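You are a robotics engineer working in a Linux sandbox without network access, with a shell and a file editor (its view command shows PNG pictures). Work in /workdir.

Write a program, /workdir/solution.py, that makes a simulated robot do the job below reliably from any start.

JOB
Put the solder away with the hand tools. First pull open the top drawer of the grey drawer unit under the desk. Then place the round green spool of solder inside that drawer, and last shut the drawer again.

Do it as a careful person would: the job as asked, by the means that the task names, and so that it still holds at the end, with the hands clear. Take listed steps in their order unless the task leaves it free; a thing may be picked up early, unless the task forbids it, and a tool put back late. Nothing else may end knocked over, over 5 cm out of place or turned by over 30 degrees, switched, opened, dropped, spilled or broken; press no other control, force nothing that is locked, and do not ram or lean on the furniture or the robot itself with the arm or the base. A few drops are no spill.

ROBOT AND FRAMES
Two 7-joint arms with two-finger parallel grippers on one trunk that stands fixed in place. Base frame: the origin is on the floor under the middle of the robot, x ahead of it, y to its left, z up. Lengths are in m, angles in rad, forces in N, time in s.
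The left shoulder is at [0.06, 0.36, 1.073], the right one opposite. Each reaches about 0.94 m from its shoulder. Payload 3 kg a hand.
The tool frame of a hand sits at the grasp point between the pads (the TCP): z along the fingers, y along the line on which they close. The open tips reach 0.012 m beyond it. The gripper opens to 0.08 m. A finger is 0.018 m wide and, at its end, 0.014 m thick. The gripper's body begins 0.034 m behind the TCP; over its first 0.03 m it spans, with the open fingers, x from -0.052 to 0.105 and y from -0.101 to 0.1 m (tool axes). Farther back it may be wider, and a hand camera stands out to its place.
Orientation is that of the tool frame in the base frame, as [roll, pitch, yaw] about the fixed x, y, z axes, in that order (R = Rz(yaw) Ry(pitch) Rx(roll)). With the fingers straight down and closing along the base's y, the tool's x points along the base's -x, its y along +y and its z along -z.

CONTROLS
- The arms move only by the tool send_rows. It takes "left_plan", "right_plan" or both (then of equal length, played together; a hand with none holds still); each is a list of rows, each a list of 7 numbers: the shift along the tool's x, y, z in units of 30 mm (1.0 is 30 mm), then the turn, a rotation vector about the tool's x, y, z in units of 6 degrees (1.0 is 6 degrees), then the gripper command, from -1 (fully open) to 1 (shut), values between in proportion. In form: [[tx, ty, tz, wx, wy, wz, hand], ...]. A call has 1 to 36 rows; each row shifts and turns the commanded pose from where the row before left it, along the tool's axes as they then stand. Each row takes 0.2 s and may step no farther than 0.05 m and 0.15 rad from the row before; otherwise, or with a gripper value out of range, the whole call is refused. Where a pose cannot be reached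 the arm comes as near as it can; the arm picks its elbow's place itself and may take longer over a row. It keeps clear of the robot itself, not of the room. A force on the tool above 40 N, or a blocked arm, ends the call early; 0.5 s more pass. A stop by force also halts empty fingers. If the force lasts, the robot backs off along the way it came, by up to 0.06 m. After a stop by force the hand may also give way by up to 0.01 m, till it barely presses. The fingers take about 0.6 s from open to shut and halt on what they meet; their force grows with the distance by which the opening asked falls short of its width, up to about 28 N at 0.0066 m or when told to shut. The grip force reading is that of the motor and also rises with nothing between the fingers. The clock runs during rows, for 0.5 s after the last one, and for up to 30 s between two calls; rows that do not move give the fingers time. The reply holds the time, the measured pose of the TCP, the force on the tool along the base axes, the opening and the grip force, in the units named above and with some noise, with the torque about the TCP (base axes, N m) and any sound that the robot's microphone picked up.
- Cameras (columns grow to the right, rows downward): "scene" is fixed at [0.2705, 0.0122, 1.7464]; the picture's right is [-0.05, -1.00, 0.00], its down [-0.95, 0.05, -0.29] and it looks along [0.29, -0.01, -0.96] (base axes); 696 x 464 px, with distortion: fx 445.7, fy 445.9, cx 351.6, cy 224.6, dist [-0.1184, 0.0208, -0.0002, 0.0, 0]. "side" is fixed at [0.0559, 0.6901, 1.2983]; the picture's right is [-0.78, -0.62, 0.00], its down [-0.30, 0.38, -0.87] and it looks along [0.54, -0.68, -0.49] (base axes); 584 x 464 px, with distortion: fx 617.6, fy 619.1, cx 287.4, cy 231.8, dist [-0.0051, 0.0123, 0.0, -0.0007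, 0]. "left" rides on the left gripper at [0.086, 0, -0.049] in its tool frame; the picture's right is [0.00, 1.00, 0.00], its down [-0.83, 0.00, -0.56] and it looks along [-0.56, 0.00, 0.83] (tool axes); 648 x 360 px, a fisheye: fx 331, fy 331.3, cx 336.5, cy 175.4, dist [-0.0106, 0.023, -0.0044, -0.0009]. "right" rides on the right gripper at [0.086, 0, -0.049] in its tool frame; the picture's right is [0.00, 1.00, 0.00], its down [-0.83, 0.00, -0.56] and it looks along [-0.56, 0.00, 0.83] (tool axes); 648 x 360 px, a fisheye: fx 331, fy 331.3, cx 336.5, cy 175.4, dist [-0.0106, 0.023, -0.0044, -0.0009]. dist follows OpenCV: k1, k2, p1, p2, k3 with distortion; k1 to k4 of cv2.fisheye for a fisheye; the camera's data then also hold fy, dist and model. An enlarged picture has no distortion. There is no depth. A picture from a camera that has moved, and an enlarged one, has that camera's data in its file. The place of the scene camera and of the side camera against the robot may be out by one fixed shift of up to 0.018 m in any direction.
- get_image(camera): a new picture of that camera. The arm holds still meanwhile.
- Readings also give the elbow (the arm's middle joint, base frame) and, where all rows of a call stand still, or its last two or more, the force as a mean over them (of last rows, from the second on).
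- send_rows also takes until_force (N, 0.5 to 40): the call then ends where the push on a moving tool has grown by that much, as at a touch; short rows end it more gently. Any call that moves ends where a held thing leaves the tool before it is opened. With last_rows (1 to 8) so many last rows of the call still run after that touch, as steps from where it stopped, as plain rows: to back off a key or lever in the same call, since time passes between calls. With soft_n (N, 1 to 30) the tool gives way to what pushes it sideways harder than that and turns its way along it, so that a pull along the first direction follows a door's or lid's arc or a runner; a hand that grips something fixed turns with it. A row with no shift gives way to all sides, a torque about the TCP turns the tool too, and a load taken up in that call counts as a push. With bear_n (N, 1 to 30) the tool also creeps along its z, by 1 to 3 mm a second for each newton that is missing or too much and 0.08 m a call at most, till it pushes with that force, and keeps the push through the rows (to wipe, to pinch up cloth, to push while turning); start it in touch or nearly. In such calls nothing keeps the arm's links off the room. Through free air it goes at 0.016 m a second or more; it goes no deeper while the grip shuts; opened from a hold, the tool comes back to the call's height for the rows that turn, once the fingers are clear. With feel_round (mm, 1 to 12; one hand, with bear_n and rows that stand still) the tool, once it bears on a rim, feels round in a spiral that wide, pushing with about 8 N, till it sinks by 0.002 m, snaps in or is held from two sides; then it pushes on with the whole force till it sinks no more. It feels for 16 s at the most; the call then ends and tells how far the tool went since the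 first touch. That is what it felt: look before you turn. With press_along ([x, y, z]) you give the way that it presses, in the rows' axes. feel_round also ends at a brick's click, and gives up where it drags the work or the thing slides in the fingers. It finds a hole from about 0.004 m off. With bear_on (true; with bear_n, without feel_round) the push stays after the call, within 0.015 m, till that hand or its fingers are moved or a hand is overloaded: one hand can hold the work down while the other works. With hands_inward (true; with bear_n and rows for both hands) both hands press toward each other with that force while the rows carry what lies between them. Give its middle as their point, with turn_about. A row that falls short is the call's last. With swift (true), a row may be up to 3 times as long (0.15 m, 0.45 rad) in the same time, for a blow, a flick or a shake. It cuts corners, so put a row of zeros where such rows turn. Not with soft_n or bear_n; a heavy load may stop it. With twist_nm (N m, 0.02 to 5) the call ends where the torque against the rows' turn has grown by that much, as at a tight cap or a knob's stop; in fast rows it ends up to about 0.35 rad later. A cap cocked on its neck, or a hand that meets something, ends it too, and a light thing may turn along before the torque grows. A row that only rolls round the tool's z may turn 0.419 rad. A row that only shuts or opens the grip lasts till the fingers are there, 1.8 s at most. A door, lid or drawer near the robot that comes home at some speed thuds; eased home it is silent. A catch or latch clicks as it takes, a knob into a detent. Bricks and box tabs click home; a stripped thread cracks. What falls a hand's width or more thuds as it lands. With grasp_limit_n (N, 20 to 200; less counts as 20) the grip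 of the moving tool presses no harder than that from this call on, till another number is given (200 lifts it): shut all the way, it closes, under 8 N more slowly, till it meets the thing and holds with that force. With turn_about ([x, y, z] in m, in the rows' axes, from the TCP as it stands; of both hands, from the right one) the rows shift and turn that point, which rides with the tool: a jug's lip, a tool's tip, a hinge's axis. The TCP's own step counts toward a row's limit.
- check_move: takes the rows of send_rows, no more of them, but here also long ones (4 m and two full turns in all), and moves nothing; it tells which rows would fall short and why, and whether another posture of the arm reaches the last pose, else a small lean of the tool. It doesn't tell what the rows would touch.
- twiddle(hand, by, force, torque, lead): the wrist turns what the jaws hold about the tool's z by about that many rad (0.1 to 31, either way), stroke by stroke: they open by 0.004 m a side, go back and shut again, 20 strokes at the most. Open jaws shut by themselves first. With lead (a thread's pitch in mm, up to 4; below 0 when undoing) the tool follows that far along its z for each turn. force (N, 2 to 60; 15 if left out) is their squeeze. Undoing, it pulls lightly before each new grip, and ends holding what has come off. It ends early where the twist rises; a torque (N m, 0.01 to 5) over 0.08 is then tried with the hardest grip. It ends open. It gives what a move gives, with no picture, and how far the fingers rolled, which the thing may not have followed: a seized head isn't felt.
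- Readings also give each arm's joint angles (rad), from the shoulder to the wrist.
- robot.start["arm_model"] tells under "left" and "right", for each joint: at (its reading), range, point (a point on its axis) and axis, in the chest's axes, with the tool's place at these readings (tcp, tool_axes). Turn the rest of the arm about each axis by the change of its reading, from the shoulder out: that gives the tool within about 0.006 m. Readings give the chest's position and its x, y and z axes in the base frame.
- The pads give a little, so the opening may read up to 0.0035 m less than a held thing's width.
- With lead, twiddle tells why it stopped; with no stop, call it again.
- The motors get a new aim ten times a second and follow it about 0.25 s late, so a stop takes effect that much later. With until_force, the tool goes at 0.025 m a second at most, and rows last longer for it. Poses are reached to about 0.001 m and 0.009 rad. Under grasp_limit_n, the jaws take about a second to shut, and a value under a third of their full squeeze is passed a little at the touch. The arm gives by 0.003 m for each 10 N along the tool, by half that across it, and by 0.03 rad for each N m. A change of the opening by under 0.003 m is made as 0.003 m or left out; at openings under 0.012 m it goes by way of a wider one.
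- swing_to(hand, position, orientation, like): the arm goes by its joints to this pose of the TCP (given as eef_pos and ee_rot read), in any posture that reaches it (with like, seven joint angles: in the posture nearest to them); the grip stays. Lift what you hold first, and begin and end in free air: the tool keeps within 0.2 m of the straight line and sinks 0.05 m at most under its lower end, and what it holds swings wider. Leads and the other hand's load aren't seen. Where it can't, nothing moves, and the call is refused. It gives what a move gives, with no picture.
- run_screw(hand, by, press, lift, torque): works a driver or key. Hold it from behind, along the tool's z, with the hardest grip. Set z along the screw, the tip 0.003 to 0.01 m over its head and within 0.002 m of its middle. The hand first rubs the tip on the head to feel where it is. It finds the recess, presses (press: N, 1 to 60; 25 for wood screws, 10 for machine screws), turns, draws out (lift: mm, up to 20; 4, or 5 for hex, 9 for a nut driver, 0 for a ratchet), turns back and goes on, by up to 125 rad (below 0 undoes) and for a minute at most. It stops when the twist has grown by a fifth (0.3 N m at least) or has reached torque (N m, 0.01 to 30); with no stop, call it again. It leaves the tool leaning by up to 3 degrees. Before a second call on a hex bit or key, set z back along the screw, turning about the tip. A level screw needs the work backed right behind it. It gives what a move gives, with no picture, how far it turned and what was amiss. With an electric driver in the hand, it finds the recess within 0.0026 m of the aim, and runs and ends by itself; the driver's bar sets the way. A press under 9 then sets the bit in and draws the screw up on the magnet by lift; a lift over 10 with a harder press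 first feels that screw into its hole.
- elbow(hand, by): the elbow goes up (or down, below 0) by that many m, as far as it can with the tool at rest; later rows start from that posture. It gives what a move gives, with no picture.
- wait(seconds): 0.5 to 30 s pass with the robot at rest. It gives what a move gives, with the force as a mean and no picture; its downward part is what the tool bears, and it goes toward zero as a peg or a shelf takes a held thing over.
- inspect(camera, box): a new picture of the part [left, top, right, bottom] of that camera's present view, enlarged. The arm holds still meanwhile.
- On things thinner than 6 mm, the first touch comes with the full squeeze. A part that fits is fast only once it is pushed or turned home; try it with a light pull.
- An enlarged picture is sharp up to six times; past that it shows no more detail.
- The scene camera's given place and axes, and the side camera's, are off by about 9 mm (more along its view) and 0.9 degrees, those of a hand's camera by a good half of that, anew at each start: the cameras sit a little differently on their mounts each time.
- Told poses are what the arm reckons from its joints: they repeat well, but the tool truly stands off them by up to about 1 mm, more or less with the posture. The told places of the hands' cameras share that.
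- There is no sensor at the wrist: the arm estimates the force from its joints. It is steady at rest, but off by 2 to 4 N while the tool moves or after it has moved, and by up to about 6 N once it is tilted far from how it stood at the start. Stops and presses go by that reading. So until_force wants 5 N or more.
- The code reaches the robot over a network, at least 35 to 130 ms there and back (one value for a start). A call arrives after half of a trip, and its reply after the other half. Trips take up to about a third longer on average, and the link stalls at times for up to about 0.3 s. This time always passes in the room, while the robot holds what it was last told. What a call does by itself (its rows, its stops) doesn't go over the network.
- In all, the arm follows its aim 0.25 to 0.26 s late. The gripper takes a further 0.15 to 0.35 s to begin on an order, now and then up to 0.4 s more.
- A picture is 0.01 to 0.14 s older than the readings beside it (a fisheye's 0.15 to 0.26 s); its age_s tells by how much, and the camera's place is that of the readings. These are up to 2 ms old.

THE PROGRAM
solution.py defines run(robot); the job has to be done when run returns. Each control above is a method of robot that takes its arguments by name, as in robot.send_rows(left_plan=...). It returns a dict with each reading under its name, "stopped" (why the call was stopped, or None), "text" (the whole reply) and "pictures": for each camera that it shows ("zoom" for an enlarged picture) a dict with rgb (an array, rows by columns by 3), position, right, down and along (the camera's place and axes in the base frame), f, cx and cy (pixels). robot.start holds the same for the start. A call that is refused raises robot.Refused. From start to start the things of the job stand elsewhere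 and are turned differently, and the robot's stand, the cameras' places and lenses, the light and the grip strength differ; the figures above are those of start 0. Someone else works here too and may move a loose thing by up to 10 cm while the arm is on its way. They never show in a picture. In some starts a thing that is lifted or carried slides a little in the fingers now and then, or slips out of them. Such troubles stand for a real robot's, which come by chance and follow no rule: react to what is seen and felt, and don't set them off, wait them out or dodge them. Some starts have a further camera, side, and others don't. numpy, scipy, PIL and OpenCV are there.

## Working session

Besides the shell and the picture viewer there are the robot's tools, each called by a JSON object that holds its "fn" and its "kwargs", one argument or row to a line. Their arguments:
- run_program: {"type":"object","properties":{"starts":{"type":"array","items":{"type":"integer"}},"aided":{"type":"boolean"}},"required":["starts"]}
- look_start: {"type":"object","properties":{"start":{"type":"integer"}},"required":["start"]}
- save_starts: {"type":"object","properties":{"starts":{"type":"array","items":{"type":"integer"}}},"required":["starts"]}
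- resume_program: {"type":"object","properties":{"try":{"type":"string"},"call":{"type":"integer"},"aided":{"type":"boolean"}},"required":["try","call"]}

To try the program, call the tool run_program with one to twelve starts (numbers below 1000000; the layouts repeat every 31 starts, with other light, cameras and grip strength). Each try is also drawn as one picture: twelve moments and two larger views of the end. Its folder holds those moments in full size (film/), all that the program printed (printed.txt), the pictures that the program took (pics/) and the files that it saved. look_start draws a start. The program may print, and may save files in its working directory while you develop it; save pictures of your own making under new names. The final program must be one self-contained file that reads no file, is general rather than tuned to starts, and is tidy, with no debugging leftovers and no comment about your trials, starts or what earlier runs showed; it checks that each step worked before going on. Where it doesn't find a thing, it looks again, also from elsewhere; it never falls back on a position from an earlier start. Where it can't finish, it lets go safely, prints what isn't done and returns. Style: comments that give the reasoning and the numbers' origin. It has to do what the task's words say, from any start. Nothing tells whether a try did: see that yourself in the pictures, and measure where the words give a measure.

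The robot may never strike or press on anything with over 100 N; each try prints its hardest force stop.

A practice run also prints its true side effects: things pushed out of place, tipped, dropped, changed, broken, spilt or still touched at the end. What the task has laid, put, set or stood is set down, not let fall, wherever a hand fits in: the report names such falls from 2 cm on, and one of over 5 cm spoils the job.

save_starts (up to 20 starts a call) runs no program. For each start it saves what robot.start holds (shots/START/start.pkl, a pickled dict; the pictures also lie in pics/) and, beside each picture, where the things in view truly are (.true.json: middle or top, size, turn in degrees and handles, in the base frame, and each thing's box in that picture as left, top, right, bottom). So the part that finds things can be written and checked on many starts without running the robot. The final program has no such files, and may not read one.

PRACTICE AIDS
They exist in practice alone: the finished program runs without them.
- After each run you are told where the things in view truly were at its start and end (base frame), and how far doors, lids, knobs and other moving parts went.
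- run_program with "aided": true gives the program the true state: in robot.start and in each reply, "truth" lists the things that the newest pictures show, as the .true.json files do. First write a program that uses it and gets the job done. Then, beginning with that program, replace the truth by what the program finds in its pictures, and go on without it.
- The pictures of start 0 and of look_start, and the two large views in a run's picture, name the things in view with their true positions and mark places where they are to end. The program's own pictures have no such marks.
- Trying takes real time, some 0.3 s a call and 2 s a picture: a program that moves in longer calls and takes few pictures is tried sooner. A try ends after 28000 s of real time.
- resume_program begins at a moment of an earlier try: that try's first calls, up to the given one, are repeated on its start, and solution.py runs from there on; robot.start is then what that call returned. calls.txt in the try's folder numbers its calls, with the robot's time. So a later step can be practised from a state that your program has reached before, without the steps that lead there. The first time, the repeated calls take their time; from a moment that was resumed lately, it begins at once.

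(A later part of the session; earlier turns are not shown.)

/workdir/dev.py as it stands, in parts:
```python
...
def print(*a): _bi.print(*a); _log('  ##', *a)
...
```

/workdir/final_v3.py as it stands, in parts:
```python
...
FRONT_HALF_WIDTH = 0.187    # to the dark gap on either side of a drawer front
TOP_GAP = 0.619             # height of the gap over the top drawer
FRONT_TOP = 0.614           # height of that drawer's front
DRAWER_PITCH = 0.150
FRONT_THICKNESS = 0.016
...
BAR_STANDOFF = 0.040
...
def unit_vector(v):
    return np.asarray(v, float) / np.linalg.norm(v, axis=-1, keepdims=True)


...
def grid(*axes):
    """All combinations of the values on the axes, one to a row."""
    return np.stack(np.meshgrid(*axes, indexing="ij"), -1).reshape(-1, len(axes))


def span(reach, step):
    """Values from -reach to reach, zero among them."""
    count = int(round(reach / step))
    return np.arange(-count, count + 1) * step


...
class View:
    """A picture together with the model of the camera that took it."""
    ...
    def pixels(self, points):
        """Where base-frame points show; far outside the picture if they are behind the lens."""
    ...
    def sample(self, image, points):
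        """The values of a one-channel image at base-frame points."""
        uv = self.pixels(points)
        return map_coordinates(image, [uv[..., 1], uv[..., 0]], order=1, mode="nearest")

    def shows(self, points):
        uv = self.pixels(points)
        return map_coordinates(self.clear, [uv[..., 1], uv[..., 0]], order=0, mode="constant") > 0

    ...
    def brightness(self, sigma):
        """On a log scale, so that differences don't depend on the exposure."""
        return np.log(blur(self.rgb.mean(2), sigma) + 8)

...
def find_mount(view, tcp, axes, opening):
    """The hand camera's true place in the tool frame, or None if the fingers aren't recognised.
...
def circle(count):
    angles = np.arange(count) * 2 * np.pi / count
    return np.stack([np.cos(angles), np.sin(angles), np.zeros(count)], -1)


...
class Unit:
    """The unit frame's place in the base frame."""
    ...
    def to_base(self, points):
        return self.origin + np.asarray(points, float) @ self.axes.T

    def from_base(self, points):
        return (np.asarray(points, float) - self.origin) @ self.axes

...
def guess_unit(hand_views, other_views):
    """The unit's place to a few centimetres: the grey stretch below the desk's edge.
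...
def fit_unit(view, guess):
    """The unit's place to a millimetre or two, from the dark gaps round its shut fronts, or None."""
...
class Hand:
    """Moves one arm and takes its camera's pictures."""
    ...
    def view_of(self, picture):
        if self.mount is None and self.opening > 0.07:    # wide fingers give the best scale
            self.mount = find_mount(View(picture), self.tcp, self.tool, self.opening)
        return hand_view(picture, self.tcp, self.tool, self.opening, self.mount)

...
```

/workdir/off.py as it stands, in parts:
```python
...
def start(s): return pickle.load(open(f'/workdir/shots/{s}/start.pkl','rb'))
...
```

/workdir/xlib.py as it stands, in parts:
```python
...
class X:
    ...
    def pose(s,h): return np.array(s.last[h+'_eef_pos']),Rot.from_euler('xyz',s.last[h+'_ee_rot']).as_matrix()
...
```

{"fn": "run_program", "kwargs": {
  "starts": [7012,7013,7014,7015,7016,7017,7018,7019,7020,7021,7022,7023]
}}

```text
start 7012: the program ran to its end; ended at 225 s after 98 calls; force stops 0; side effects: none; picture: runs/045_start7012/film.png
truly, at the start (base frame, m): top drawer unit drawer middle [0.855, 0.02, 0.523], slid to 0.0 (shut 0.0, open 0.415); solder spool middle [0.78, -0.217, 0.763], turned -41.0 degrees
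truly, at the end (base frame, m): top drawer unit drawer middle [0.855, 0.02, 0.523], slid to -0.0 (shut 0.0, open 0.415); solder spool middle [0.868, -0.035, 0.495], turned -72.0 degrees
truly, parts that move: top drawer unit drawer slides from 0 (shut) to 415 (open) mm: 0 at the start, 0 to 372.1 on the way, -0 at the end; second drawer unit drawer slides from 0 (shut) to 415 (open) mm: 0 at the start, 0 to 0 on the way, 0 at the end; third drawer unit drawer slides from 0 (shut) to 415 (open) mm: 0 at the start, 0 to 0 on the way, 0 at the end
Done: the spool is in the top drawer, and the drawer is shut.

start 7013: the program ran to its end; ended at 216 s after 99 calls; force stops 0; side effects: none; picture: runs/045_start7013/film.png
truly, at the start (base frame, m): top drawer unit drawer middle [0.905, -0.03, 0.523], slid to 0.0 (shut 0.0, open 0.415); solder spool middle [0.82, -0.076, 0.763], turned -134.0 degrees
truly, at the end (base frame, m): top drawer unit drawer middle [0.905, -0.03, 0.523], slid to -0.0 (shut 0.0, open 0.415); solder spool middle [0.916, -0.084, 0.495], turned 160.0 degrees
truly, parts that move: top drawer unit drawer slides from 0 (shut) to 415 (open) mm: 0 at the start, 0 to 372.2 on the way, -0 at the end; second drawer unit drawer slides from 0 (shut) to 415 (open) mm: 0 at the start, 0 to 0 on the way, 0 at the end; third drawer unit drawer slides from 0 (shut) to 415 (open) mm: 0 at the start, 0 to 0 on the way, 0 at the end
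Done: the spool is in the top drawer, and the drawer is shut.

start 7014: the program ran to its end; ended at 200 s after 87 calls; force stops 0; side effects: none; picture: runs/045_start7014/film.png
truly, at the start (base frame, m): top drawer unit drawer middle [0.955, -0.08, 0.523], slid to 0.0 (shut 0.0, open 0.415); solder spool middle [0.949, -0.326, 0.763], turned -110.0 degrees
truly, at the end (base frame, m): top drawer unit drawer middle [0.955, -0.08, 0.523], slid to -0.0 (shut 0.0, open 0.415); solder spool middle [0.968, -0.135, 0.495], turned -121.0 degrees
truly, parts that move: top drawer unit drawer slides from 0 (shut) to 415 (open) mm: 0 at the start, 0 to 370.8 on the way, -0 at the end; second drawer unit drawer slides from 0 (shut) to 415 (open) mm: 0 at the start, 0 to 0 on the way, 0 at the end; third drawer unit drawer slides from 0 (shut) to 415 (open) mm: 0 at the start, 0 to 0 on the way, 0 at the end; thrust stand throttle turns from 0 (shut) to 180 (open) degrees: 0 at the start, 0 to 0 on the way, 0 at the end
Done: the spool is in the top drawer, and the drawer is shut.

start 7015: the program ran to its end; ended at 161 s after 69 calls; force stops 0; side effects: none; picture: runs/045_start7015/film.png
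truly, at the start (base frame, m): top drawer unit drawer middle [0.905, -0.08, 0.523], slid to 0.0 (shut 0.0, open 0.415); solder spool middle [0.769, -0.089, 0.763], turned 52.0 degrees
truly, at the end (base frame, m): top drawer unit drawer middle [0.905, -0.08, 0.523], slid to -0.0 (shut 0.0, open 0.415); solder spool middle [0.917, -0.135, 0.495], turned 20.0 degrees
truly, parts that move: top drawer unit drawer slides from 0 (shut) to 415 (open) mm: 0 at the start, 0 to 371.5 on the way, -0 at the end; second drawer unit drawer slides from 0 (shut) to 415 (open) mm: 0 at the start, 0 to 0 on the way, 0 at the end; third drawer unit drawer slides from 0 (shut) to 415 (open) mm: 0 at the start, 0 to 0 on the way, 0 at the end
Done: the spool is in the top drawer, and the drawer is shut.

start 7016: the program ran to its end; ended at 175 s after 73 calls; force stops 0; side effects: none; picture: runs/045_start7016/film.png
truly, at the start (base frame, m): top drawer unit drawer middle [0.69, -0.661, 0.523], slid to 0.0 (shut 0.0, open 0.415); solder spool middle [0.448, -0.708, 0.763], turned 123.0 degrees
truly, at the end (base frame, m): top drawer unit drawer middle [0.69, -0.661, 0.523], slid to -0.0 (shut 0.0, open 0.415); solder spool middle [0.667, -0.7, 0.495], turned 120.0 degrees
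truly, parts that move: top drawer unit drawer slides from 0 (shut) to 415 (open) mm: 0 at the start, 0 to 371.8 on the way, -0 at the end; second drawer unit drawer slides from 0 (shut) to 415 (open) mm: 0 at the start, 0 to 0 on the way, 0 at the end; third drawer unit drawer slides from 0 (shut) to 415 (open) mm: 0 at the start, 0 to 0 on the way, 0 at the end
Done: the spool is in the top drawer, and the drawer is shut.

start 7017: the program ran to its end; ended at 163 s after 69 calls; force stops 0; side effects: none; picture: runs/045_start7017/film.png
truly, at the start (base frame, m): top drawer unit drawer middle [0.905, -0.03, 0.523], slid to 0.0 (shut 0.0, open 0.415); solder spool middle [0.733, -0.291, 0.763], turned 4.0 degrees
truly, at the end (base frame, m): top drawer unit drawer middle [0.905, -0.03, 0.523], slid to -0.0 (shut 0.0, open 0.415); solder spool middle [0.919, -0.083, 0.495], turned -13.0 degrees
truly, parts that move: top drawer unit drawer slides from 0 (shut) to 415 (open) mm: 0 at the start, 0 to 372.1 on the way, -0 at the end; second drawer unit drawer slides from 0 (shut) to 415 (open) mm: 0 at the start, 0 to 0 on the way, 0 at the end; third drawer unit drawer slides from 0 (shut) to 415 (open) mm: 0 at the start, 0 to 0 on the way, 0 at the end
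Done: the spool is in the top drawer, and the drawer is shut.

start 7018: the program ran to its end; ended at 55 s after 26 calls; force stops 1, the hardest at 40 N; side effects: none; picture: runs/045_start7018/film.png
truly, at the start (base frame, m): top drawer unit drawer middle [0.661, 0.548, 0.523], slid to 0.0 (shut 0.0, open 0.415); solder spool middle [0.807, 0.334, 0.763], turned -22.0 degrees; flight pack middle [0.637, 0.757, 0.768], turned 139.0 degrees; flight pack middle [0.774, 0.583, 0.768], turned -31.0 degrees; blue pack minus lead middle [0.564, 0.809, 0.761]
truly, at the end (base frame, m): top drawer unit drawer middle [0.546, 0.433, 0.523], slid to 0.1629 (shut 0.0, open 0.415); solder spool middle [0.807, 0.334, 0.763], turned -22.0 degrees; top drawer unit drawer inside top [0.614, 0.501, 0.482], turned -45.0 degrees; nut driver middle [0.465, 0.395, 0.498], turned -45.0 degrees; cross screwdriver middle [0.497, 0.441, 0.498], turned -45.0 degrees; pliers middle [0.545, 0.502, 0.49], turned -45.0 degrees
truly, parts that move: top drawer unit drawer slides from 0 (shut) to 415 (open) mm: 0 at the start, 0 to 162.9 on the way, 162.9 at the end; second drawer unit drawer slides from 0 (shut) to 415 (open) mm: 0 at the start, 0 to 0 on the way, 0 at the end; third drawer unit drawer slides from 0 (shut) to 415 (open) mm: 0 at the start, 0 to 0 on the way, 0 at the end
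Not done: open the top drawer; put the spool in it; shut the drawer; take the hands away. Reason: the pictures don't show how far the drawer is out.

start 7019: the program ran to its end; ended at 161 s after 71 calls; force stops 0; side effects: none; picture: runs/045_start7019/film.png
truly, at the start (base frame, m): top drawer unit drawer middle [0.855, -0.08, 0.523], slid to 0.0 (shut 0.0, open 0.415); solder spool middle [0.743, -0.128, 0.763], turned -62.0 degrees; blue pack plug middle [0.955, 0.232, 0.754], turned 24.0 degrees; blue pack minus lead middle [0.971, 0.174, 0.761]; blue pack plus lead middle [0.978, 0.175, 0.761]; flight pack middle [0.986, 0.085, 0.768], turned 94.0 degrees; orange pack plus lead middle [0.958, 0.334, 0.761]; orange pack minus lead middle [0.965, 0.336, 0.761]; orange pack plug middle [0.991, 0.283, 0.754], turned -139.0 degrees
truly, at the end (base frame, m): top drawer unit drawer middle [0.855, -0.08, 0.523], slid to 0.0 (shut 0.0, open 0.415); solder spool middle [0.868, -0.133, 0.495], turned -91.0 degrees
truly, parts that move: top drawer unit drawer slides from 0 (shut) to 415 (open) mm: 0 at the start, 0 to 371.2 on the way, 0 at the end; second drawer unit drawer slides from 0 (shut) to 415 (open) mm: 0 at the start, 0 to 0 on the way, 0 at the end; third drawer unit drawer slides from 0 (shut) to 415 (open) mm: 0 at the start, 0 to 0 on the way, 0 at the end
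Done: the spool is in the top drawer, and the drawer is shut.

start 7020: the program ran to its end; ended at 193 s after 83 calls; force stops 1, the hardest at 40 N; side effects: none; picture: runs/045_start7020/film.png
truly, at the start (base frame, m): top drawer unit drawer middle [0.905, -0.03, 0.523], slid to 0.0 (shut 0.0, open 0.415); solder spool middle [0.841, -0.22, 0.763], turned -78.0 degrees; flight pack middle [1.036, 0.135, 0.768], turned 94.0 degrees; blue pack minus lead middle [1.021, 0.223, 0.761]; blue pack plus lead middle [1.028, 0.225, 0.761]; blue pack plug middle [1.005, 0.282, 0.754], turned 24.0 degrees; flight pack middle [1.01, -0.085, 0.768], turned -76.0 degrees
truly, at the end (base frame, m): top drawer unit drawer middle [0.905, -0.03, 0.523], slid to -0.0 (shut 0.0, open 0.415); solder spool middle [0.919, -0.083, 0.495], turned -91.0 degrees
truly, parts that move: top drawer unit drawer slides from 0 (shut) to 415 (open) mm: 0 at the start, 0 to 371.8 on the way, -0 at the end; second drawer unit drawer slides from 0 (shut) to 415 (open) mm: 0 at the start, 0 to 0 on the way, 0 at the end; third drawer unit drawer slides from 0 (shut) to 415 (open) mm: 0 at the start, 0 to 0 on the way, 0 at the end; thrust stand throttle turns from 0 (shut) to 180 (open) degrees: 0 at the start, 0 to 0 on the way, 0 at the end
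Done: the spool is in the top drawer, and the drawer is shut.

start 7021: the program ran to its end; ended at 205 s after 92 calls; force stops 0; side effects: none; picture: runs/045_start7021/film.png
truly, at the start (base frame, m): top drawer unit drawer middle [0.855, -0.03, 0.523], slid to 0.0 (shut 0.0, open 0.415); solder spool middle [0.842, -0.319, 0.763], turned 18.0 degrees; blue pack minus lead middle [0.971, 0.224, 0.761]; flight pack middle [0.986, 0.135, 0.768], turned 94.0 degrees; blue pack plus lead middle [0.978, 0.225, 0.761]; blue pack plug middle [0.955, 0.282, 0.754], turned 24.0 degrees
truly, at the end (base frame, m): top drawer unit drawer middle [0.855, -0.03, 0.523], slid to -0.0 (shut 0.0, open 0.415); solder spool middle [0.868, -0.083, 0.495], turned 18.0 degrees
truly, parts that move: top drawer unit drawer slides from 0 (shut) to 415 (open) mm: 0 at the start, 0 to 369.1 on the way, -0 at the end; second drawer unit drawer slides from 0 (shut) to 415 (open) mm: 0 at the start, 0 to 0 on the way, 0 at the end; third drawer unit drawer slides from 0 (shut) to 415 (open) mm: 0 at the start, 0 to 0 on the way, 0 at the end; thrust stand throttle turns from 0 (shut) to 180 (open) degrees: 0 at the start, 0 to 0 on the way, 0 at the end
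Done: the spool is in the top drawer, and the drawer is shut.

start 7022: the program ran to its end; ended at 160 s after 69 calls; force stops 0; side effects: none; picture: runs/045_start7022/film.png
truly, at the start (base frame, m): top drawer unit drawer middle [0.855, -0.08, 0.523], slid to 0.0 (shut 0.0, open 0.415); solder spool middle [0.718, -0.107, 0.763], turned -168.0 degrees
truly, at the end (base frame, m): top drawer unit drawer middle [0.855, -0.08, 0.523], slid to -0.0 (shut 0.0, open 0.415); solder spool middle [0.868, -0.138, 0.495], turned 161.0 degrees
truly, parts that move: top drawer unit drawer slides from 0 (shut) to 415 (open) mm: 0 at the start, 0 to 370.5 on the way, -0 at the end; second drawer unit drawer slides from 0 (shut) to 415 (open) mm: 0 at the start, 0 to 0 on the way, 0 at the end; third drawer unit drawer slides from 0 (shut) to 415 (open) mm: 0 at the start, 0 to 0 on the way, 0 at the end
Done: the spool is in the top drawer, and the drawer is shut.

start 7023: the program ran to its end; ended at 201 s after 87 calls; force stops 0; side effects: none; picture: runs/045_start7023/film.png
truly, at the start (base frame, m): top drawer unit drawer middle [0.855, 0.02, 0.523], slid to 0.0 (shut 0.0, open 0.415); solder spool middle [0.852, -0.052, 0.763], turned 44.0 degrees; green pack plug middle [0.936, -0.177, 0.754], turned 132.0 degrees; green pack plus lead middle [0.965, -0.128, 0.761]
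truly, at the end (base frame, m): top drawer unit drawer middle [0.855, 0.02, 0.523], slid to -0.0 (shut 0.0, open 0.415); solder spool middle [0.868, -0.034, 0.495], turned 16.0 degrees
truly, parts that move: top drawer unit drawer slides from 0 (shut) to 415 (open) mm: 0 at the start, 0 to 372.3 on the way, -0 at the end; second drawer unit drawer slides from 0 (shut) to 415 (open) mm: 0 at the start, 0 to 0 on the way, 0 at the end; third drawer unit drawer slides from 0 (shut) to 415 (open) mm: 0 at the start, 0 to 0 on the way, 0 at the end
Done: the spool is in the top drawer, and the drawer is shut.
```

{"fn": "run_program", "kwargs": {
  "starts": [7024,7025,7026,7027,7028,7029,7030]
}}

```text
start 7024: the program ran to its end; ended at 159 s after 69 calls; force stops 0; side effects: none; picture: runs/046_start7024/film.png
truly, at the start (base frame, m): top drawer unit drawer middle [0.855, -0.03, 0.523], slid to 0.0 (shut 0.0, open 0.415); solder spool middle [0.702, -0.179, 0.763], turned 98.0 degrees
truly, at the end (base frame, m): top drawer unit drawer middle [0.855, -0.03, 0.523], slid to -0.0 (shut 0.0, open 0.415); solder spool middle [0.867, -0.085, 0.495], turned 72.0 degrees
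truly, parts that move: top drawer unit drawer slides from 0 (shut) to 415 (open) mm: 0 at the start, 0 to 370.6 on the way, -0 at the end; second drawer unit drawer slides from 0 (shut) to 415 (open) mm: 0 at the start, 0 to 0 on the way, 0 at the end; third drawer unit drawer slides from 0 (shut) to 415 (open) mm: 0 at the start, 0 to 0 on the way, 0 at the end
Done: the spool is in the top drawer, and the drawer is shut.

start 7025: the program ran to its end; ended at 196 s after 85 calls; force stops 0; side effects: none; picture: runs/046_start7025/film.png
truly, at the start (base frame, m): top drawer unit drawer middle [0.905, -0.03, 0.523], slid to 0.0 (shut 0.0, open 0.415); solder spool middle [0.842, -0.013, 0.763], turned -166.0 degrees; green pack plug middle [0.986, -0.227, 0.754], turned 132.0 degrees
truly, at the end (base frame, m): top drawer unit drawer middle [0.905, -0.03, 0.523], slid to -0.0 (shut 0.0, open 0.415); solder spool middle [0.917, -0.08, 0.495], turned 159.0 degrees
truly, parts that move: top drawer unit drawer slides from 0 (shut) to 415 (open) mm: 0 at the start, 0 to 372.3 on the way, -0 at the end; second drawer unit drawer slides from 0 (shut) to 415 (open) mm: 0 at the start, 0 to 0 on the way, 0 at the end; third drawer unit drawer slides from 0 (shut) to 415 (open) mm: 0 at the start, 0 to 0 on the way, 0 at the end
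Done: the spool is in the top drawer, and the drawer is shut.

start 7026: the program ran to its end; ended at 187 s after 83 calls; force stops 0; side effects: none; picture: runs/046_start7026/film.png
truly, at the start (base frame, m): top drawer unit drawer middle [0.905, -0.03, 0.523], slid to 0.0 (shut 0.0, open 0.415); solder spool middle [0.786, -0.164, 0.763], turned 96.0 degrees
truly, at the end (base frame, m): top drawer unit drawer middle [0.905, -0.03, 0.523], slid to -0.0 (shut 0.0, open 0.415); solder spool middle [0.919, -0.077, 0.495], turned 49.0 degrees
truly, parts that move: top drawer unit drawer slides from 0 (shut) to 415 (open) mm: 0 at the start, 0 to 373.8 on the way, -0 at the end; second drawer unit drawer slides from 0 (shut) to 415 (open) mm: 0 at the start, 0 to 0 on the way, 0 at the end; third drawer unit drawer slides from 0 (shut) to 415 (open) mm: 0 at the start, 0 to 0 on the way, 0 at the end
Done: the spool is in the top drawer, and the drawer is shut.

start 7027: the program ran to its end; ended at 205 s after 91 calls; force stops 0; side effects: none; picture: runs/046_start7027/film.png
truly, at the start (base frame, m): top drawer unit drawer middle [0.905, 0.02, 0.523], slid to 0.0 (shut 0.0, open 0.415); solder spool middle [0.85, -0.265, 0.763], turned 14.0 degrees; blue pack minus lead middle [1.021, 0.274, 0.761]; blue pack plug middle [1.005, 0.332, 0.754], turned 24.0 degrees
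truly, at the end (base frame, m): top drawer unit drawer middle [0.905, 0.02, 0.523], slid to -0.0 (shut 0.0, open 0.415); solder spool middle [0.92, -0.033, 0.495], turned 1.0 degrees
truly, parts that move: top drawer unit drawer slides from 0 (shut) to 415 (open) mm: 0 at the start, 0 to 371 on the way, -0 at the end; second drawer unit drawer slides from 0 (shut) to 415 (open) mm: 0 at the start, 0 to 0 on the way, 0 at the end; third drawer unit drawer slides from 0 (shut) to 415 (open) mm: 0 at the start, 0 to 0 on the way, 0 at the end; thrust stand throttle turns from 0 (shut) to 180 (open) degrees: 0 at the start, 0 to 0 on the way, 0 at the end
Done: the spool is in the top drawer, and the drawer is shut.

start 7028: the program ran to its end; ended at 161 s after 70 calls; force stops 0; side effects: none; picture: runs/046_start7028/film.png
truly, at the start (base frame, m): top drawer unit drawer middle [0.855, -0.03, 0.523], slid to 0.0 (shut 0.0, open 0.415); solder spool middle [0.844, -0.318, 0.763], turned 104.0 degrees; blue pack minus lead middle [0.971, 0.224, 0.761]; blue pack plug middle [0.955, 0.282, 0.754], turned 24.0 degrees; flight pack middle [0.986, 0.135, 0.768], turned 94.0 degrees; blue pack plus lead middle [0.978, 0.225, 0.761]
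truly, at the end (base frame, m): top drawer unit drawer middle [0.855, -0.03, 0.523], slid to -0.0 (shut 0.0, open 0.415); solder spool middle [0.87, -0.082, 0.495], turned 91.0 degrees
truly, parts that move: top drawer unit drawer slides from 0 (shut) to 415 (open) mm: 0 at the start, 0 to 372.5 on the way, -0 at the end; second drawer unit drawer slides from 0 (shut) to 415 (open) mm: 0 at the start, 0 to 0 on the way, 0 at the end; third drawer unit drawer slides from 0 (shut) to 415 (open) mm: 0 at the start, 0 to 0 on the way, 0 at the end; thrust stand throttle turns from 0 (shut) to 180 (open) degrees: 0 at the start, 0 to 0 on the way, 0 at the end
Done: the spool is in the top drawer, and the drawer is shut.

start 7029: the program ran to its end; ended at 160 s after 69 calls; force stops 0; side effects: none; picture: runs/046_start7029/film.png
truly, at the start (base frame, m): top drawer unit drawer middle [0.905, -0.08, 0.523], slid to 0.0 (shut 0.0, open 0.415); solder spool middle [0.796, -0.247, 0.763], turned 57.0 degrees
truly, at the end (base frame, m): top drawer unit drawer middle [0.905, -0.08, 0.523], slid to -0.0 (shut 0.0, open 0.415); solder spool middle [0.919, -0.126, 0.495], turned 47.0 degrees
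truly, parts that move: top drawer unit drawer slides from 0 (shut) to 415 (open) mm: 0 at the start, 0 to 374 on the way, -0 at the end; second drawer unit drawer slides from 0 (shut) to 415 (open) mm: 0 at the start, 0 to 0 on the way, 0 at the end; third drawer unit drawer slides from 0 (shut) to 415 (open) mm: 0 at the start, 0 to 0 on the way, 0 at the end
Done: the spool is in the top drawer, and the drawer is shut.

start 7030: the program ran to its end; ended at 267 s after 112 calls; force stops 0; side effects: none; picture: runs/046_start7030/film.png
truly, at the start (base frame, m): top drawer unit drawer middle [0.905, 0.02, 0.523], slid to 0.0 (shut 0.0, open 0.415); solder spool middle [0.861, 0.02, 0.763], turned 80.0 degrees
truly, at the end (base frame, m): top drawer unit drawer middle [0.905, 0.02, 0.523], slid to -0.0 (shut 0.0, open 0.415); solder spool middle [0.916, -0.036, 0.495], turned 92.0 degrees
truly, parts that move: top drawer unit drawer slides from 0 (shut) to 415 (open) mm: 0 at the start, 0 to 372.1 on the way, -0 at the end; second drawer unit drawer slides from 0 (shut) to 415 (open) mm: 0 at the start, 0 to 0 on the way, 0 at the end; third drawer unit drawer slides from 0 (shut) to 415 (open) mm: 0 at the start, 0 to 0 on the way, 0 at the end
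Done: the spool is in the top drawer, and the drawer is shut.
```

```bash
cd /workdir; for s in 044_start7007 045_start7018; do echo == $s; awk '{printf "%s:%s:%s ", $1,$2,substr($4,1,3)}' runs/$s/calls.txt; echo; ls runs/$s/pics | grep png | tr '\n' ' '; echo; done; python - <<'EOF'
import cv2, numpy as np, glob
d='runs/045_start7018/pics/'
fs=sorted(f for f in glob.glob(d+'*.png') if '000' not in f.split('/')[-1])
ims=[cv2.putText(cv2.imread(f),f.split('/')[-1],(5,20),0,0.7,(0,255,255),2) for f in fs]
while len(ims)%2: ims.append(ims[0]*0)
cv2.imwrite('v/m7018.png',np.vstack([np.hstack(ims[i:i+2]) for i in range(0,len(ims),2)]))
EOF
```

```text
== 044_start7007
1:4.6:sen 2:7.7:sen 3:7.9:get 4:12.8:sen 5:14.4:sen 6:18.4:swi 7:18.5:che 8:21.6:sen 9:23.4:sen 10:25.9:sen 11:27.9:sen 12:31.2:sen 13:32.6:sen 14:34.1:sen 15:37.1:sen 16:41.1:swi 17:43.8:sen 18:45.4:sen 19:45.6:get 20:49.5:sen 21:52.3:sen 22:55.1:sen 23:57.2:sen 24:61.0:sen 25:62.0:sen 26:65.4:sen 27:67.5:sen 28:67.6:get 29:71.1:sen 30:71.3:get 31:74.2:sen 32:74.3:get 33:76.3:sen 34:76.4:get 35:80.0:sen 36:82.2:sen 37:83.4:sen 38:86.9:sen 39:88.2:wai 40:90.9:sen 41:92.6:sen 42:92.7:get 43:94.6:sen 44:97.8:sen 45:100.7:sen 46:102.7:sen 47:107.2:sen 48:108.2:sen 49:111.5:sen 50:113.1:sen 51:113.3:get 52:115.7:sen 53:117.6:sen 54:121.5:swi 55:121.7:che 56:124.7:sen 57:126.2:sen 58:128.2:sen 59:130.5:sen 60:133.7:sen 61:136.6:sen 62:139.7:sen 63:143.7:swi 64:146.1:sen 65:148.1:sen 66:148.3:get 67:152.0:sen 
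000_left.png 000_right.png 000_scene.png 000_side.png 004_right.png 026_right.png 039_right.png 041_right.png 044_right.png 046_right.png 057_right.png 069_right.png 088_right.png 
== 045_start7018
1:5.5:sen 2:8.5:sen 3:8.6:get 4:13.8:sen 5:15.2:sen 6:18.8:swi 7:18.9:che 8:22.0:sen 9:23.8:sen 10:26.3:sen 11:29.1:sen 12:32.3:sen 13:33.5:sen 14:35.3:sen 15:36.7:sen 16:39.8:sen 17:43.4:swi 18:46.4:sen 19:48.3:sen 20:48.4:get 21:50.5:sen 22:50.6:get 23:52.5:sen 24:52.5:get 25:54.9:sen 26:55.0:get 
000_left.png 000_right.png 000_scene.png 000_side.png 004_left.png 027_left.png 029_left.png 032_left.png 034_left.png 
```

View /workdir/v/m7018.png

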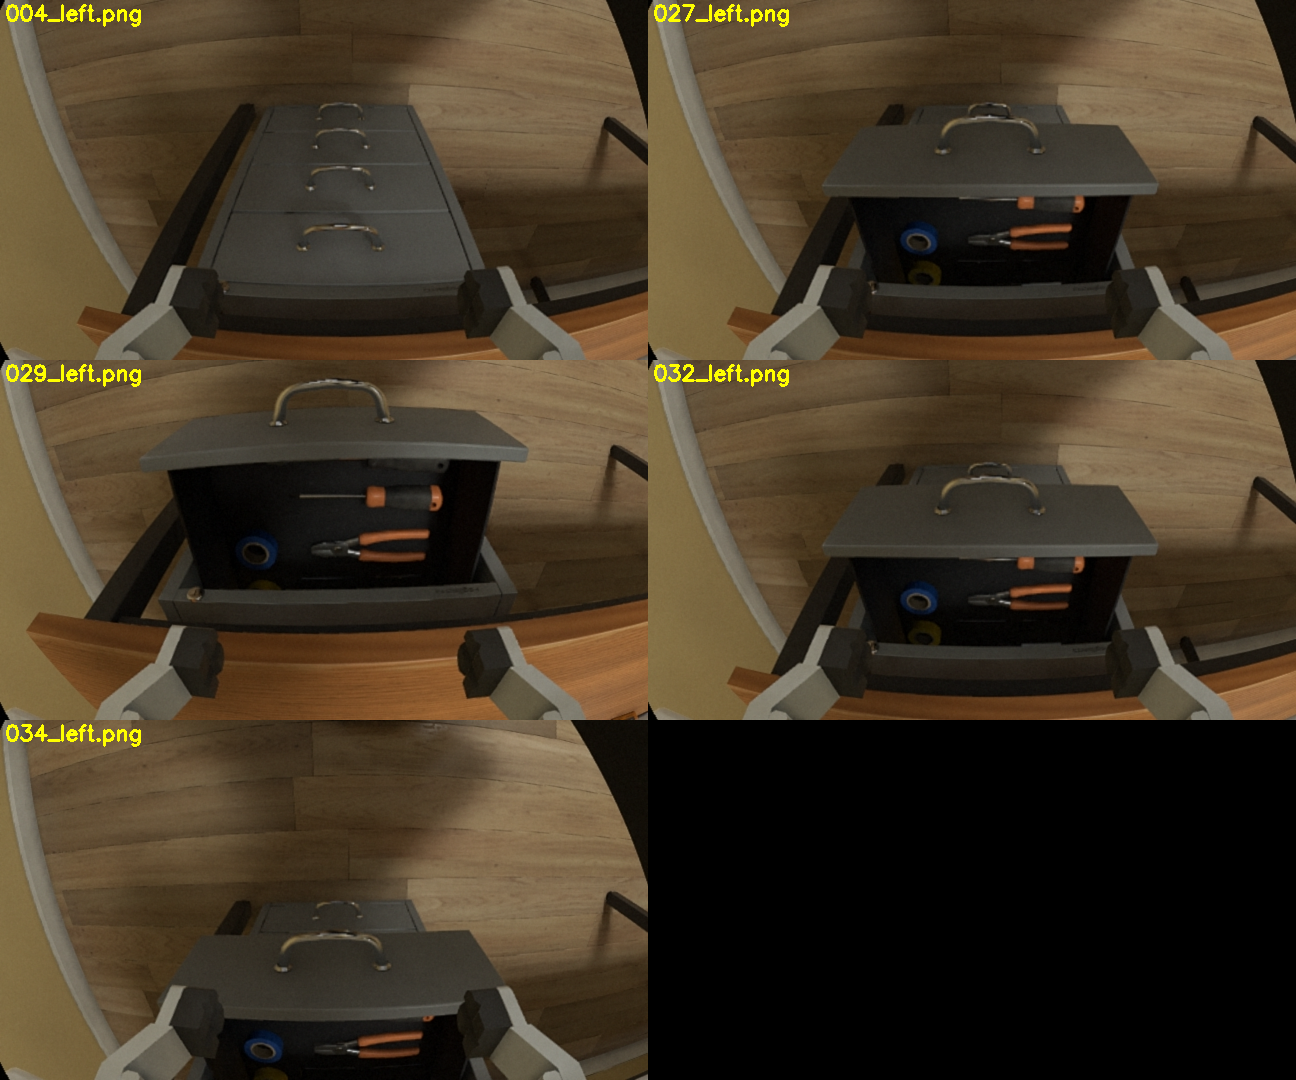

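View /workdir/runs/044_start7007/film.png

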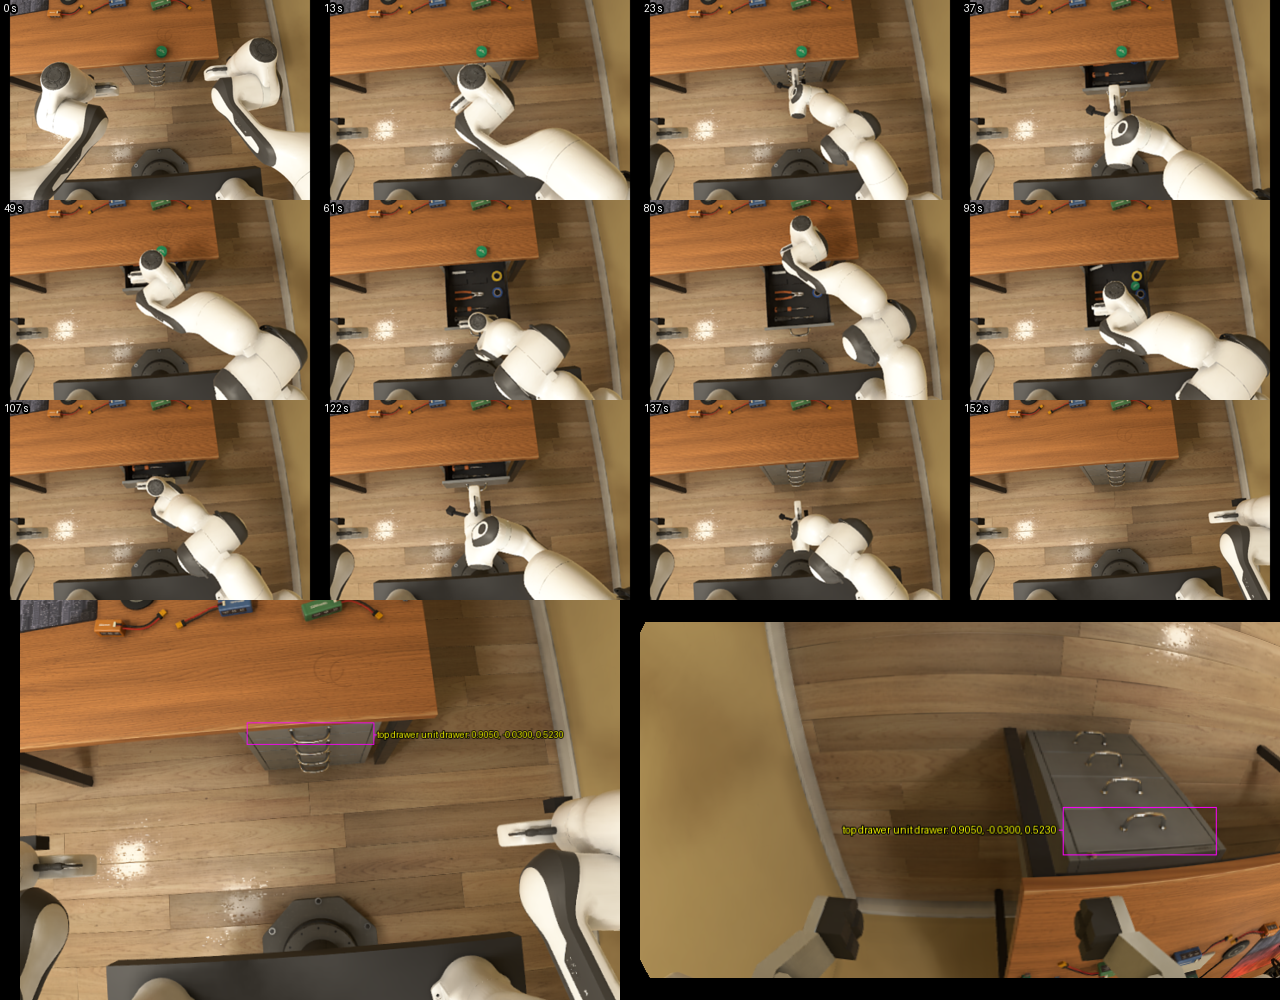

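```bash
cd /workdir && cat > solution.py <<'EOF'
def run(robot):
    print("\n".join(l for l in robot.start["text"].split("\n") if not l.startswith(("chest", "left_elbow", "right_elbow"))))
EOF
```

```text
(no output)
```

{"fn": "resume_program", "kwargs": {
  "try": "runs/044_start7007",
  "call": 37
}}

```text
start 7007: the program ran to its end; ended at 83 s after 0 calls; force stops 0; side effects: solder spool is still touched; picture: runs/047_start7007/film.png
truly, at the start (base frame, m): top drawer unit drawer middle [0.905, -0.03, 0.523], slid to 0.0 (shut 0.0, open 0.415); solder spool middle [0.753, -0.069, 0.763], turned -121.0 degrees
truly, at the end (base frame, m): top drawer unit drawer middle [0.535, -0.03, 0.523], slid to 0.3702 (shut 0.0, open 0.415); solder spool middle [0.754, -0.07, 0.788], turned -121.0 degrees; top drawer unit drawer inside top [0.631, -0.03, 0.482], turned -90.0 degrees; flight pack middle [1.01, -0.085, 0.768], turned -76.0 degrees; green pack plug middle [0.986, -0.227, 0.754], turned 132.0 degrees; green pack plus lead middle [1.015, -0.178, 0.761]; green pack minus lead middle [1.022, -0.18, 0.761]; insulating tape middle [0.691, -0.155, 0.492], turned -90.0 degrees; hex key middle [0.671, -0.05, 0.485], turned -90.0 degrees; marker pen middle [0.731, 0.05, 0.492], turned -90.0 degrees; flight pack middle [1.036, 0.135, 0.768], turned 94.0 degrees; hex key middle [0.671, 0.07, 0.485], turned -90.0 degrees; insulating tape middle [0.591, -0.15, 0.492], turned -90.0 degrees; pliers middle [0.583, 0.019, 0.49], turned -90.0 degrees; usb stick middle [1.093, -0.222, 0.755], turned 97.0 degrees; usb stick middle [1.058, -0.308, 0.755], turned 84.0 degrees
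truly, parts that move: top drawer unit drawer slides from 0 (shut) to 415 (open) mm: 0 at the start, 0 to 370.2 on the way, 370.2 at the end; second drawer unit drawer slides from 0 (shut) to 415 (open) mm: 0 at the start, 0 to 0 on the way, 0 at the end; third drawer unit drawer slides from 0 (shut) to 415 (open) mm: 0 at the start, 0 to 0 on the way, 0 at the end
time: 83.4
left_eef_pos: [0.4, 0.4315, 1.0199]
left_ee_rot: [-3.14, -0.002, 3.142]
left_force: [0.2, 0.0, -0.1]
left_wrist_torque: [-0.06, -0.15, -0.16]
left_width: 0.0799
left_finger_force: 0.1
left_joint angles: [-0.002, -0.579, -0.209, 2.759, -0.138, 0.958, -0.098]
right_eef_pos: [0.7551, -0.0693, 0.7956]
right_ee_rot: [3.14, 0.0, -2.74]
right_force: [0.2, 1.0, -3.4]
right_wrist_torque: [-0.13, -0.05, -0.17]
right_width: 0.0509
right_finger_force: 30.2
right_joint angles: [0.267, 1.018, 0.188, 1.22, -0.199, 0.922, 0.087]
right joints allow a turn about the tool's z of: [2.269, -4.014]
```

{"fn": "resume_program", "kwargs": {
  "try": "runs/044_start7007",
  "call": 38
}}

```text
start 7007: the program ran to its end; ended at 87 s after 0 calls; force stops 0; side effects: hex key was pushed out of place; solder spool was dropped, not set down; solder spool was let fall 28 cm into its place; picture: runs/048_start7007/film.png
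truly, at the start (base frame, m): top drawer unit drawer middle [0.905, -0.03, 0.523], slid to 0.0 (shut 0.0, open 0.415); solder spool middle [0.753, -0.069, 0.763], turned -121.0 degrees
truly, at the end (base frame, m): top drawer unit drawer middle [0.535, -0.03, 0.523], slid to 0.3702 (shut 0.0, open 0.415); solder spool middle [0.631, -0.14, 0.495], turned -55.0 degrees; top drawer unit drawer inside top [0.631, -0.03, 0.482], turned -90.0 degrees; insulating tape middle [0.58, -0.168, 0.492], turned -91.0 degrees; insulating tape middle [0.691, -0.155, 0.492], turned -90.0 degrees; pliers middle [0.583, 0.019, 0.49], turned -90.0 degrees; cross screwdriver middle [0.506, 0.01, 0.498], turned -90.0 degrees; hex key middle [0.671, 0.07, 0.485], turned -90.0 degrees; nut driver middle [0.451, 0.0, 0.498], turned -90.0 degrees; hex key middle [0.778, 0.009, 0.485], turned 11.0 degrees; marker pen middle [0.767, 0.065, 0.491], turned -73.0 degrees; flight pack middle [1.01, -0.085, 0.768], turned -76.0 degrees; green pack plug middle [0.986, -0.227, 0.754], turned 132.0 degrees; green pack plus lead middle [1.015, -0.178, 0.761]; green pack minus lead middle [1.022, -0.18, 0.761]
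truly, parts that move: top drawer unit drawer slides from 0 (shut) to 415 (open) mm: 0 at the start, 0 to 370.2 on the way, 370.2 at the end
time: 86.9
left_eef_pos: [0.4, 0.4314, 1.02]
left_ee_rot: [-3.14, -0.002, 3.142]
left_force: [0.4, -0.4, -0.1]
left_wrist_torque: [-0.04, -0.12, -0.08]
left_width: 0.0799
left_finger_force: 0.1
left_joint angles: [-0.002, -0.579, -0.209, 2.759, -0.138, 0.958, -0.098]
right_eef_pos: [0.6162, -0.0843, 0.7954]
right_ee_rot: [-3.142, 0.001, 2.969]
right_force: [-0.1, -0.1, -0.6]
right_wrist_torque: [0.15, -0.04, -0.13]
right_width: 0.0007
right_finger_force: 0.0
right_joint angles: [0.34, 0.639, 0.12, 1.929, -0.133, 0.581, 0.721]
right joints allow a turn about the tool's z of: [1.92, -4.887]
heard: thud
stopped in row 13 (right hand): the held thing left the tool; the commanded pose is now the measured one
```

{"fn": "resume_program", "kwargs": {
  "try": "runs/045_start7018",
  "call": 11
}}

```text
start 7018: the program ran to its end; ended at 29 s after 0 calls; force stops 0; side effects: unit drawer4 is still touched; picture: runs/049_start7018/film.png
truly, at the start (base frame, m): top drawer unit drawer middle [0.661, 0.548, 0.523], slid to 0.0 (shut 0.0, open 0.415); solder spool middle [0.807, 0.334, 0.763], turned -22.0 degrees; flight pack middle [0.637, 0.757, 0.768], turned 139.0 degrees; flight pack middle [0.774, 0.583, 0.768], turned -31.0 degrees; blue pack minus lead middle [0.564, 0.809, 0.761]
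truly, at the end (base frame, m): top drawer unit drawer middle [0.661, 0.548, 0.523], slid to 0.0001 (shut 0.0, open 0.415); solder spool middle [0.807, 0.334, 0.763], turned -22.0 degrees; second drawer unit drawer middle [0.661, 0.548, 0.374], slid to 0.0 (shut 0.0, open 0.415); flight pack middle [0.774, 0.583, 0.768], turned -31.0 degrees; third drawer unit drawer middle [0.661, 0.548, 0.225], slid to 0.0 (shut 0.0, open 0.415); green pack plug middle [0.858, 0.466, 0.754], turned 177.0 degrees; green pack plus lead middle [0.844, 0.521, 0.761]; green pack minus lead middle [0.85, 0.525, 0.761]; flight pack middle [0.637, 0.757, 0.768], turned 139.0 degrees; blue pack minus lead middle [0.564, 0.809, 0.761]
truly, parts that move: top drawer unit drawer slides from 0 (shut) to 415 (open) mm: 0 at the start, 0 to 0.1 on the way, 0.1 at the end; second drawer unit drawer slides from 0 (shut) to 415 (open) mm: 0 at the start, 0 to 0 on the way, 0 at the end; third drawer unit drawer slides from 0 (shut) to 415 (open) mm: 0 at the start, 0 to 0 on the way, 0 at the end
time: 29.1
left_eef_pos: [0.527, 0.4175, 0.5497]
left_ee_rot: [-1.965, 0.174, -0.438]
left_force: [-0.4, 3.7, 14.4]
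left_mean force: [-0.96, 3.25, 10.44]
left_wrist_torque: [0.11, 0.17, -0.51]
left_width: 0.0116
left_finger_force: 20.3
left_joint angles: [0.794, 1.405, -0.499, 1.871, -1.211, 0.684, -1.84]
right_eef_pos: [0.3992, -0.4316, 1.0193]
right_ee_rot: [3.142, 0.0, -3.14]
right_force: [3.2, 1.6, 0.1]
right_mean force: [3.12, 1.58, -0.04]
right_wrist_torque: [-0.23, 0.11, 0.22]
right_width: 0.0799
right_finger_force: 0.0
right_joint angles: [0.202, -0.616, -0.415, 2.756, -0.284, 0.981, 0.017]
left joints allow a turn about the tool's z of: [1.745, -4.363]
```

{"fn": "resume_program", "kwargs": {
  "try": "runs/045_start7018",
  "call": 12
}}

```text
start 7018: the program ran to its end; ended at 32 s after 0 calls; force stops 0; side effects: unit drawer4 is still touched; picture: runs/050_start7018/film.png
truly, at the start (base frame, m): top drawer unit drawer middle [0.661, 0.548, 0.523], slid to 0.0 (shut 0.0, open 0.415); solder spool middle [0.807, 0.334, 0.763], turned -22.0 degrees; flight pack middle [0.637, 0.757, 0.768], turned 139.0 degrees; flight pack middle [0.774, 0.583, 0.768], turned -31.0 degrees; blue pack minus lead middle [0.564, 0.809, 0.761]
truly, at the end (base frame, m): top drawer unit drawer middle [0.547, 0.434, 0.523], slid to 0.1614 (shut 0.0, open 0.415); solder spool middle [0.807, 0.334, 0.763], turned -22.0 degrees; top drawer unit drawer inside top [0.615, 0.502, 0.482], turned -45.0 degrees; nut driver middle [0.466, 0.396, 0.498], turned -45.0 degrees; cross screwdriver middle [0.498, 0.442, 0.498], turned -45.0 degrees; pliers middle [0.546, 0.503, 0.49], turned -45.0 degrees; insulating tape middle [0.671, 0.389, 0.492], turned -45.0 degrees; hex key middle [0.657, 0.516, 0.485], turned -45.0 degrees; hex key middle [0.572, 0.601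, 0.485], turned -45.0 degrees; insulating tape middle [0.746, 0.456, 0.492], turned -45.0 degrees; second drawer unit drawer middle [0.661, 0.548, 0.374], slid to 0.0 (shut 0.0, open 0.415); marker pen middle [0.629, 0.629, 0.492], turned -45.0 degrees
truly, parts that move: top drawer unit drawer slides from 0 (shut) to 415 (open) mm: 0 at the start, 0 to 161.4 on the way, 161.4 at the end; second drawer unit drawer slides from 0 (shut) to 415 (open) mm: 0 at the start, 0 to 0 on the way, 0 at the end; third drawer unit drawer slides from 0 (shut) to 415 (open) mm: 0 at the start, 0 to 0 on the way, 0 at the end
time: 32.3
left_eef_pos: [0.4129, 0.3032, 0.5494]
left_ee_rot: [-1.964, 0.173, -0.443]
left_force: [11.4, -3.5, 20.6]
left_wrist_torque: [0.28, 0.26, -0.58]
left_width: 0.0116
left_finger_force: 19.9
left_joint angles: [0.991, 1.288, -0.297, 2.035, -1.065, 0.853, -1.752]
right_eef_pos: [0.3993, -0.4318, 1.0191]
right_ee_rot: [3.142, 0.0, -3.14]
right_force: [2.9, 1.4, -0.1]
right_wrist_torque: [-0.23, 0.14, 0.25]
right_width: 0.0799
right_finger_force: 0.1
right_joint angles: [0.202, -0.616, -0.415, 2.756, -0.284, 0.981, 0.017]
left joints allow a turn about the tool's z of: [1.92, -3.142]
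```

{"fn": "save_starts", "kwargs": {
  "starts": [7018]
}}

```text
shots/7018: start.pkl, pics/000_scene.true.json, pics/000_right.true.json, pics/000_left.true.json, pics/000_side.true.json
```

```bash
cd /workdir && cp final_v3.py solution.py && cat > rp.py <<'EOF'
"""Rebuilds views from a run's pics (no overlay): the tool pose follows from the camera's told pose."""
import json, cv2, glob, numpy as np
from solution import *
def load(f):
    p = json.load(open(f[:-4] + '.json')); p['rgb'] = cv2.imread(f)[..., ::-1].copy(); return p
def truth(d):
    for f in glob.glob(d + '/pics/*.true.json'):
        for dr in json.load(open(f))['things']:
            if dr['name'] == 'top drawer unit drawer':
                n = unit_vector(dr['axis']); o = np.array(dr['handles'][0]) - n * BAR_STANDOFF; o[2] = 0
                return Unit(o, np.arctan2(-n[1], -n[0]))
def pose_of(p, start, name):
    p0 = start['pictures'][name]; R0 = Rotation.from_euler('xyz', start[name + '_ee_rot']).as_matrix(); t0 = np.array(start[name + '_eef_pos'])
    C0 = np.array([p0['right'], p0['down'], p0['along']]).T; C = np.array([p['right'], p['down'], p['along']]).T
    R = C @ C0.T @ R0
    return np.array(p['position']) - R @ R0.T @ (np.array(p0['position']) - t0), R
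EOF
python - <<'EOF'
import pickle, types
from rp import *
np.set_printoptions(precision=4, suppress=True)
st = pickle.load(open('shots/7018/start.pkl','rb')); st.setdefault('stopped', None)
r = types.SimpleNamespace(start=st); hs = [Hand(r, n) for n in ('left','right')]
print('mounts', [h.mount for h in hs])
tr = truth('shots/7018'); g = guess_unit([h.first_view for h in hs], [View(st['pictures']['scene'])])
print('guess', tr.from_base(g.origin), np.degrees(g.yaw - tr.yaw))
h = hs[0]; V = {}
for n in ('004','027','029','032','034'):
    p = load(f'runs/045_start7018/pics/{n}_left.png'); h.tcp, h.tool = pose_of(p, st, 'left'); V[n] = h.view_of(p)
    print(n, h.tcp, 'own mount', find_mount(View(p), h.tcp, h.tool, 0.08))
u = fit_unit(V['004'], g); print('fit', tr.from_base(u.origin), np.degrees(u.yaw - tr.yaw))
for un in (u, tr):
  for n in ('027','029','034'):
    view = V[n]; pulls, across = np.arange(0.07, 0.43, 0.001), span(0.15, 0.01); image = view.brightness(0.8)
    def be(o):
        pts = un.to_base(grid(FRONT_THICKNESS - pulls + o, across, [FRONT_TOP])); return np.where(view.shows(pts), view.sample(image, pts), np.nan).reshape(len(pulls), -1)
    for w in (0.002, 0.004, 0.006):
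        step = np.median(np.nan_to_num(be(-w) - be(w)), axis=1); print(n, w, pulls[step.argmax()].round(3), step.max().round(2), end=' | ')
    print()
im = V['029'].rgb[..., ::-1].astype(np.uint8).copy(); print(im[90:115, 250].mean(1).round())
im = cv2.resize(V['004'].rgb[..., ::-1].astype(np.uint8), None, fx=2, fy=2)
for un, c in ((u,(0,0,255)),(tr,(0,255,0))):
    gaps = np.vstack([grid([0.0], [-FRONT_HALF_WIDTH, FRONT_HALF_WIDTH], np.arange(0.10, FRONT_TOP, 0.03)), grid([0.0], span(0.17, 0.03), TOP_GAP - DRAWER_PITCH * np.arange(3))])
    for q in V['004'].pixels(un.to_base(gaps)): cv2.circle(im, tuple(np.round(q*2+.5).astype(int)), 1, c, -1)
cv2.imwrite('v/f7018.png', im)
EOF
```

```text
mounts [array([ 0.0845, -0.0015, -0.0519]), array([ 0.081 ,  0.0035, -0.0428])]
guess [-0.0058  0.0076  0.    ] -1.0000000000000013
004 [0.3656 0.2551 0.8305] own mount [ 0.0846 -0.0015 -0.0519]
027 [0.3663 0.2546 0.8309] own mount [ 0.0846 -0.0015 -0.0519]
029 [0.4369 0.3348 0.8297] own mount [ 0.0848 -0.0015 -0.0517]
032 [0.3653 0.2542 0.8305] own mount [ 0.0846 -0.0015 -0.0519]
034 [0.3353 0.2395 0.7798] own mount [ 0.0846 -0.0015 -0.0519]
fit [-0.0039  0.0011  0.    ] -2.1283678214814055
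027 0.002 0.154 0.45 | 027 0.004 0.157 1.11 | 027 0.006 0.159 1.13 | 
029 0.002 0.157 0.51 | 029 0.004 0.158 1.07 | 029 0.006 0.157 1.34 | 
034 0.002 0.158 0.54 | 034 0.004 0.158 0.82 | 034 0.006 0.156 0.87 | 
027 0.002 0.161 0.7 | 027 0.004 0.162 1.11 | 027 0.006 0.16 1.1 | 
029 0.002 0.162 1.07 | 029 0.004 0.162 1.36 | 029 0.006 0.163 1.43 | 
034 0.002 0.162 0.66 | 034 0.004 0.162 0.82 | 034 0.006 0.16 0.89 | 
[66. 66. 63. 65. 65. 66. 64. 64. 64. 64. 64. 63. 50. 27. 10.  7.  9.  9.
 10.  8.  9.  9. 10.  9.  9.]
```

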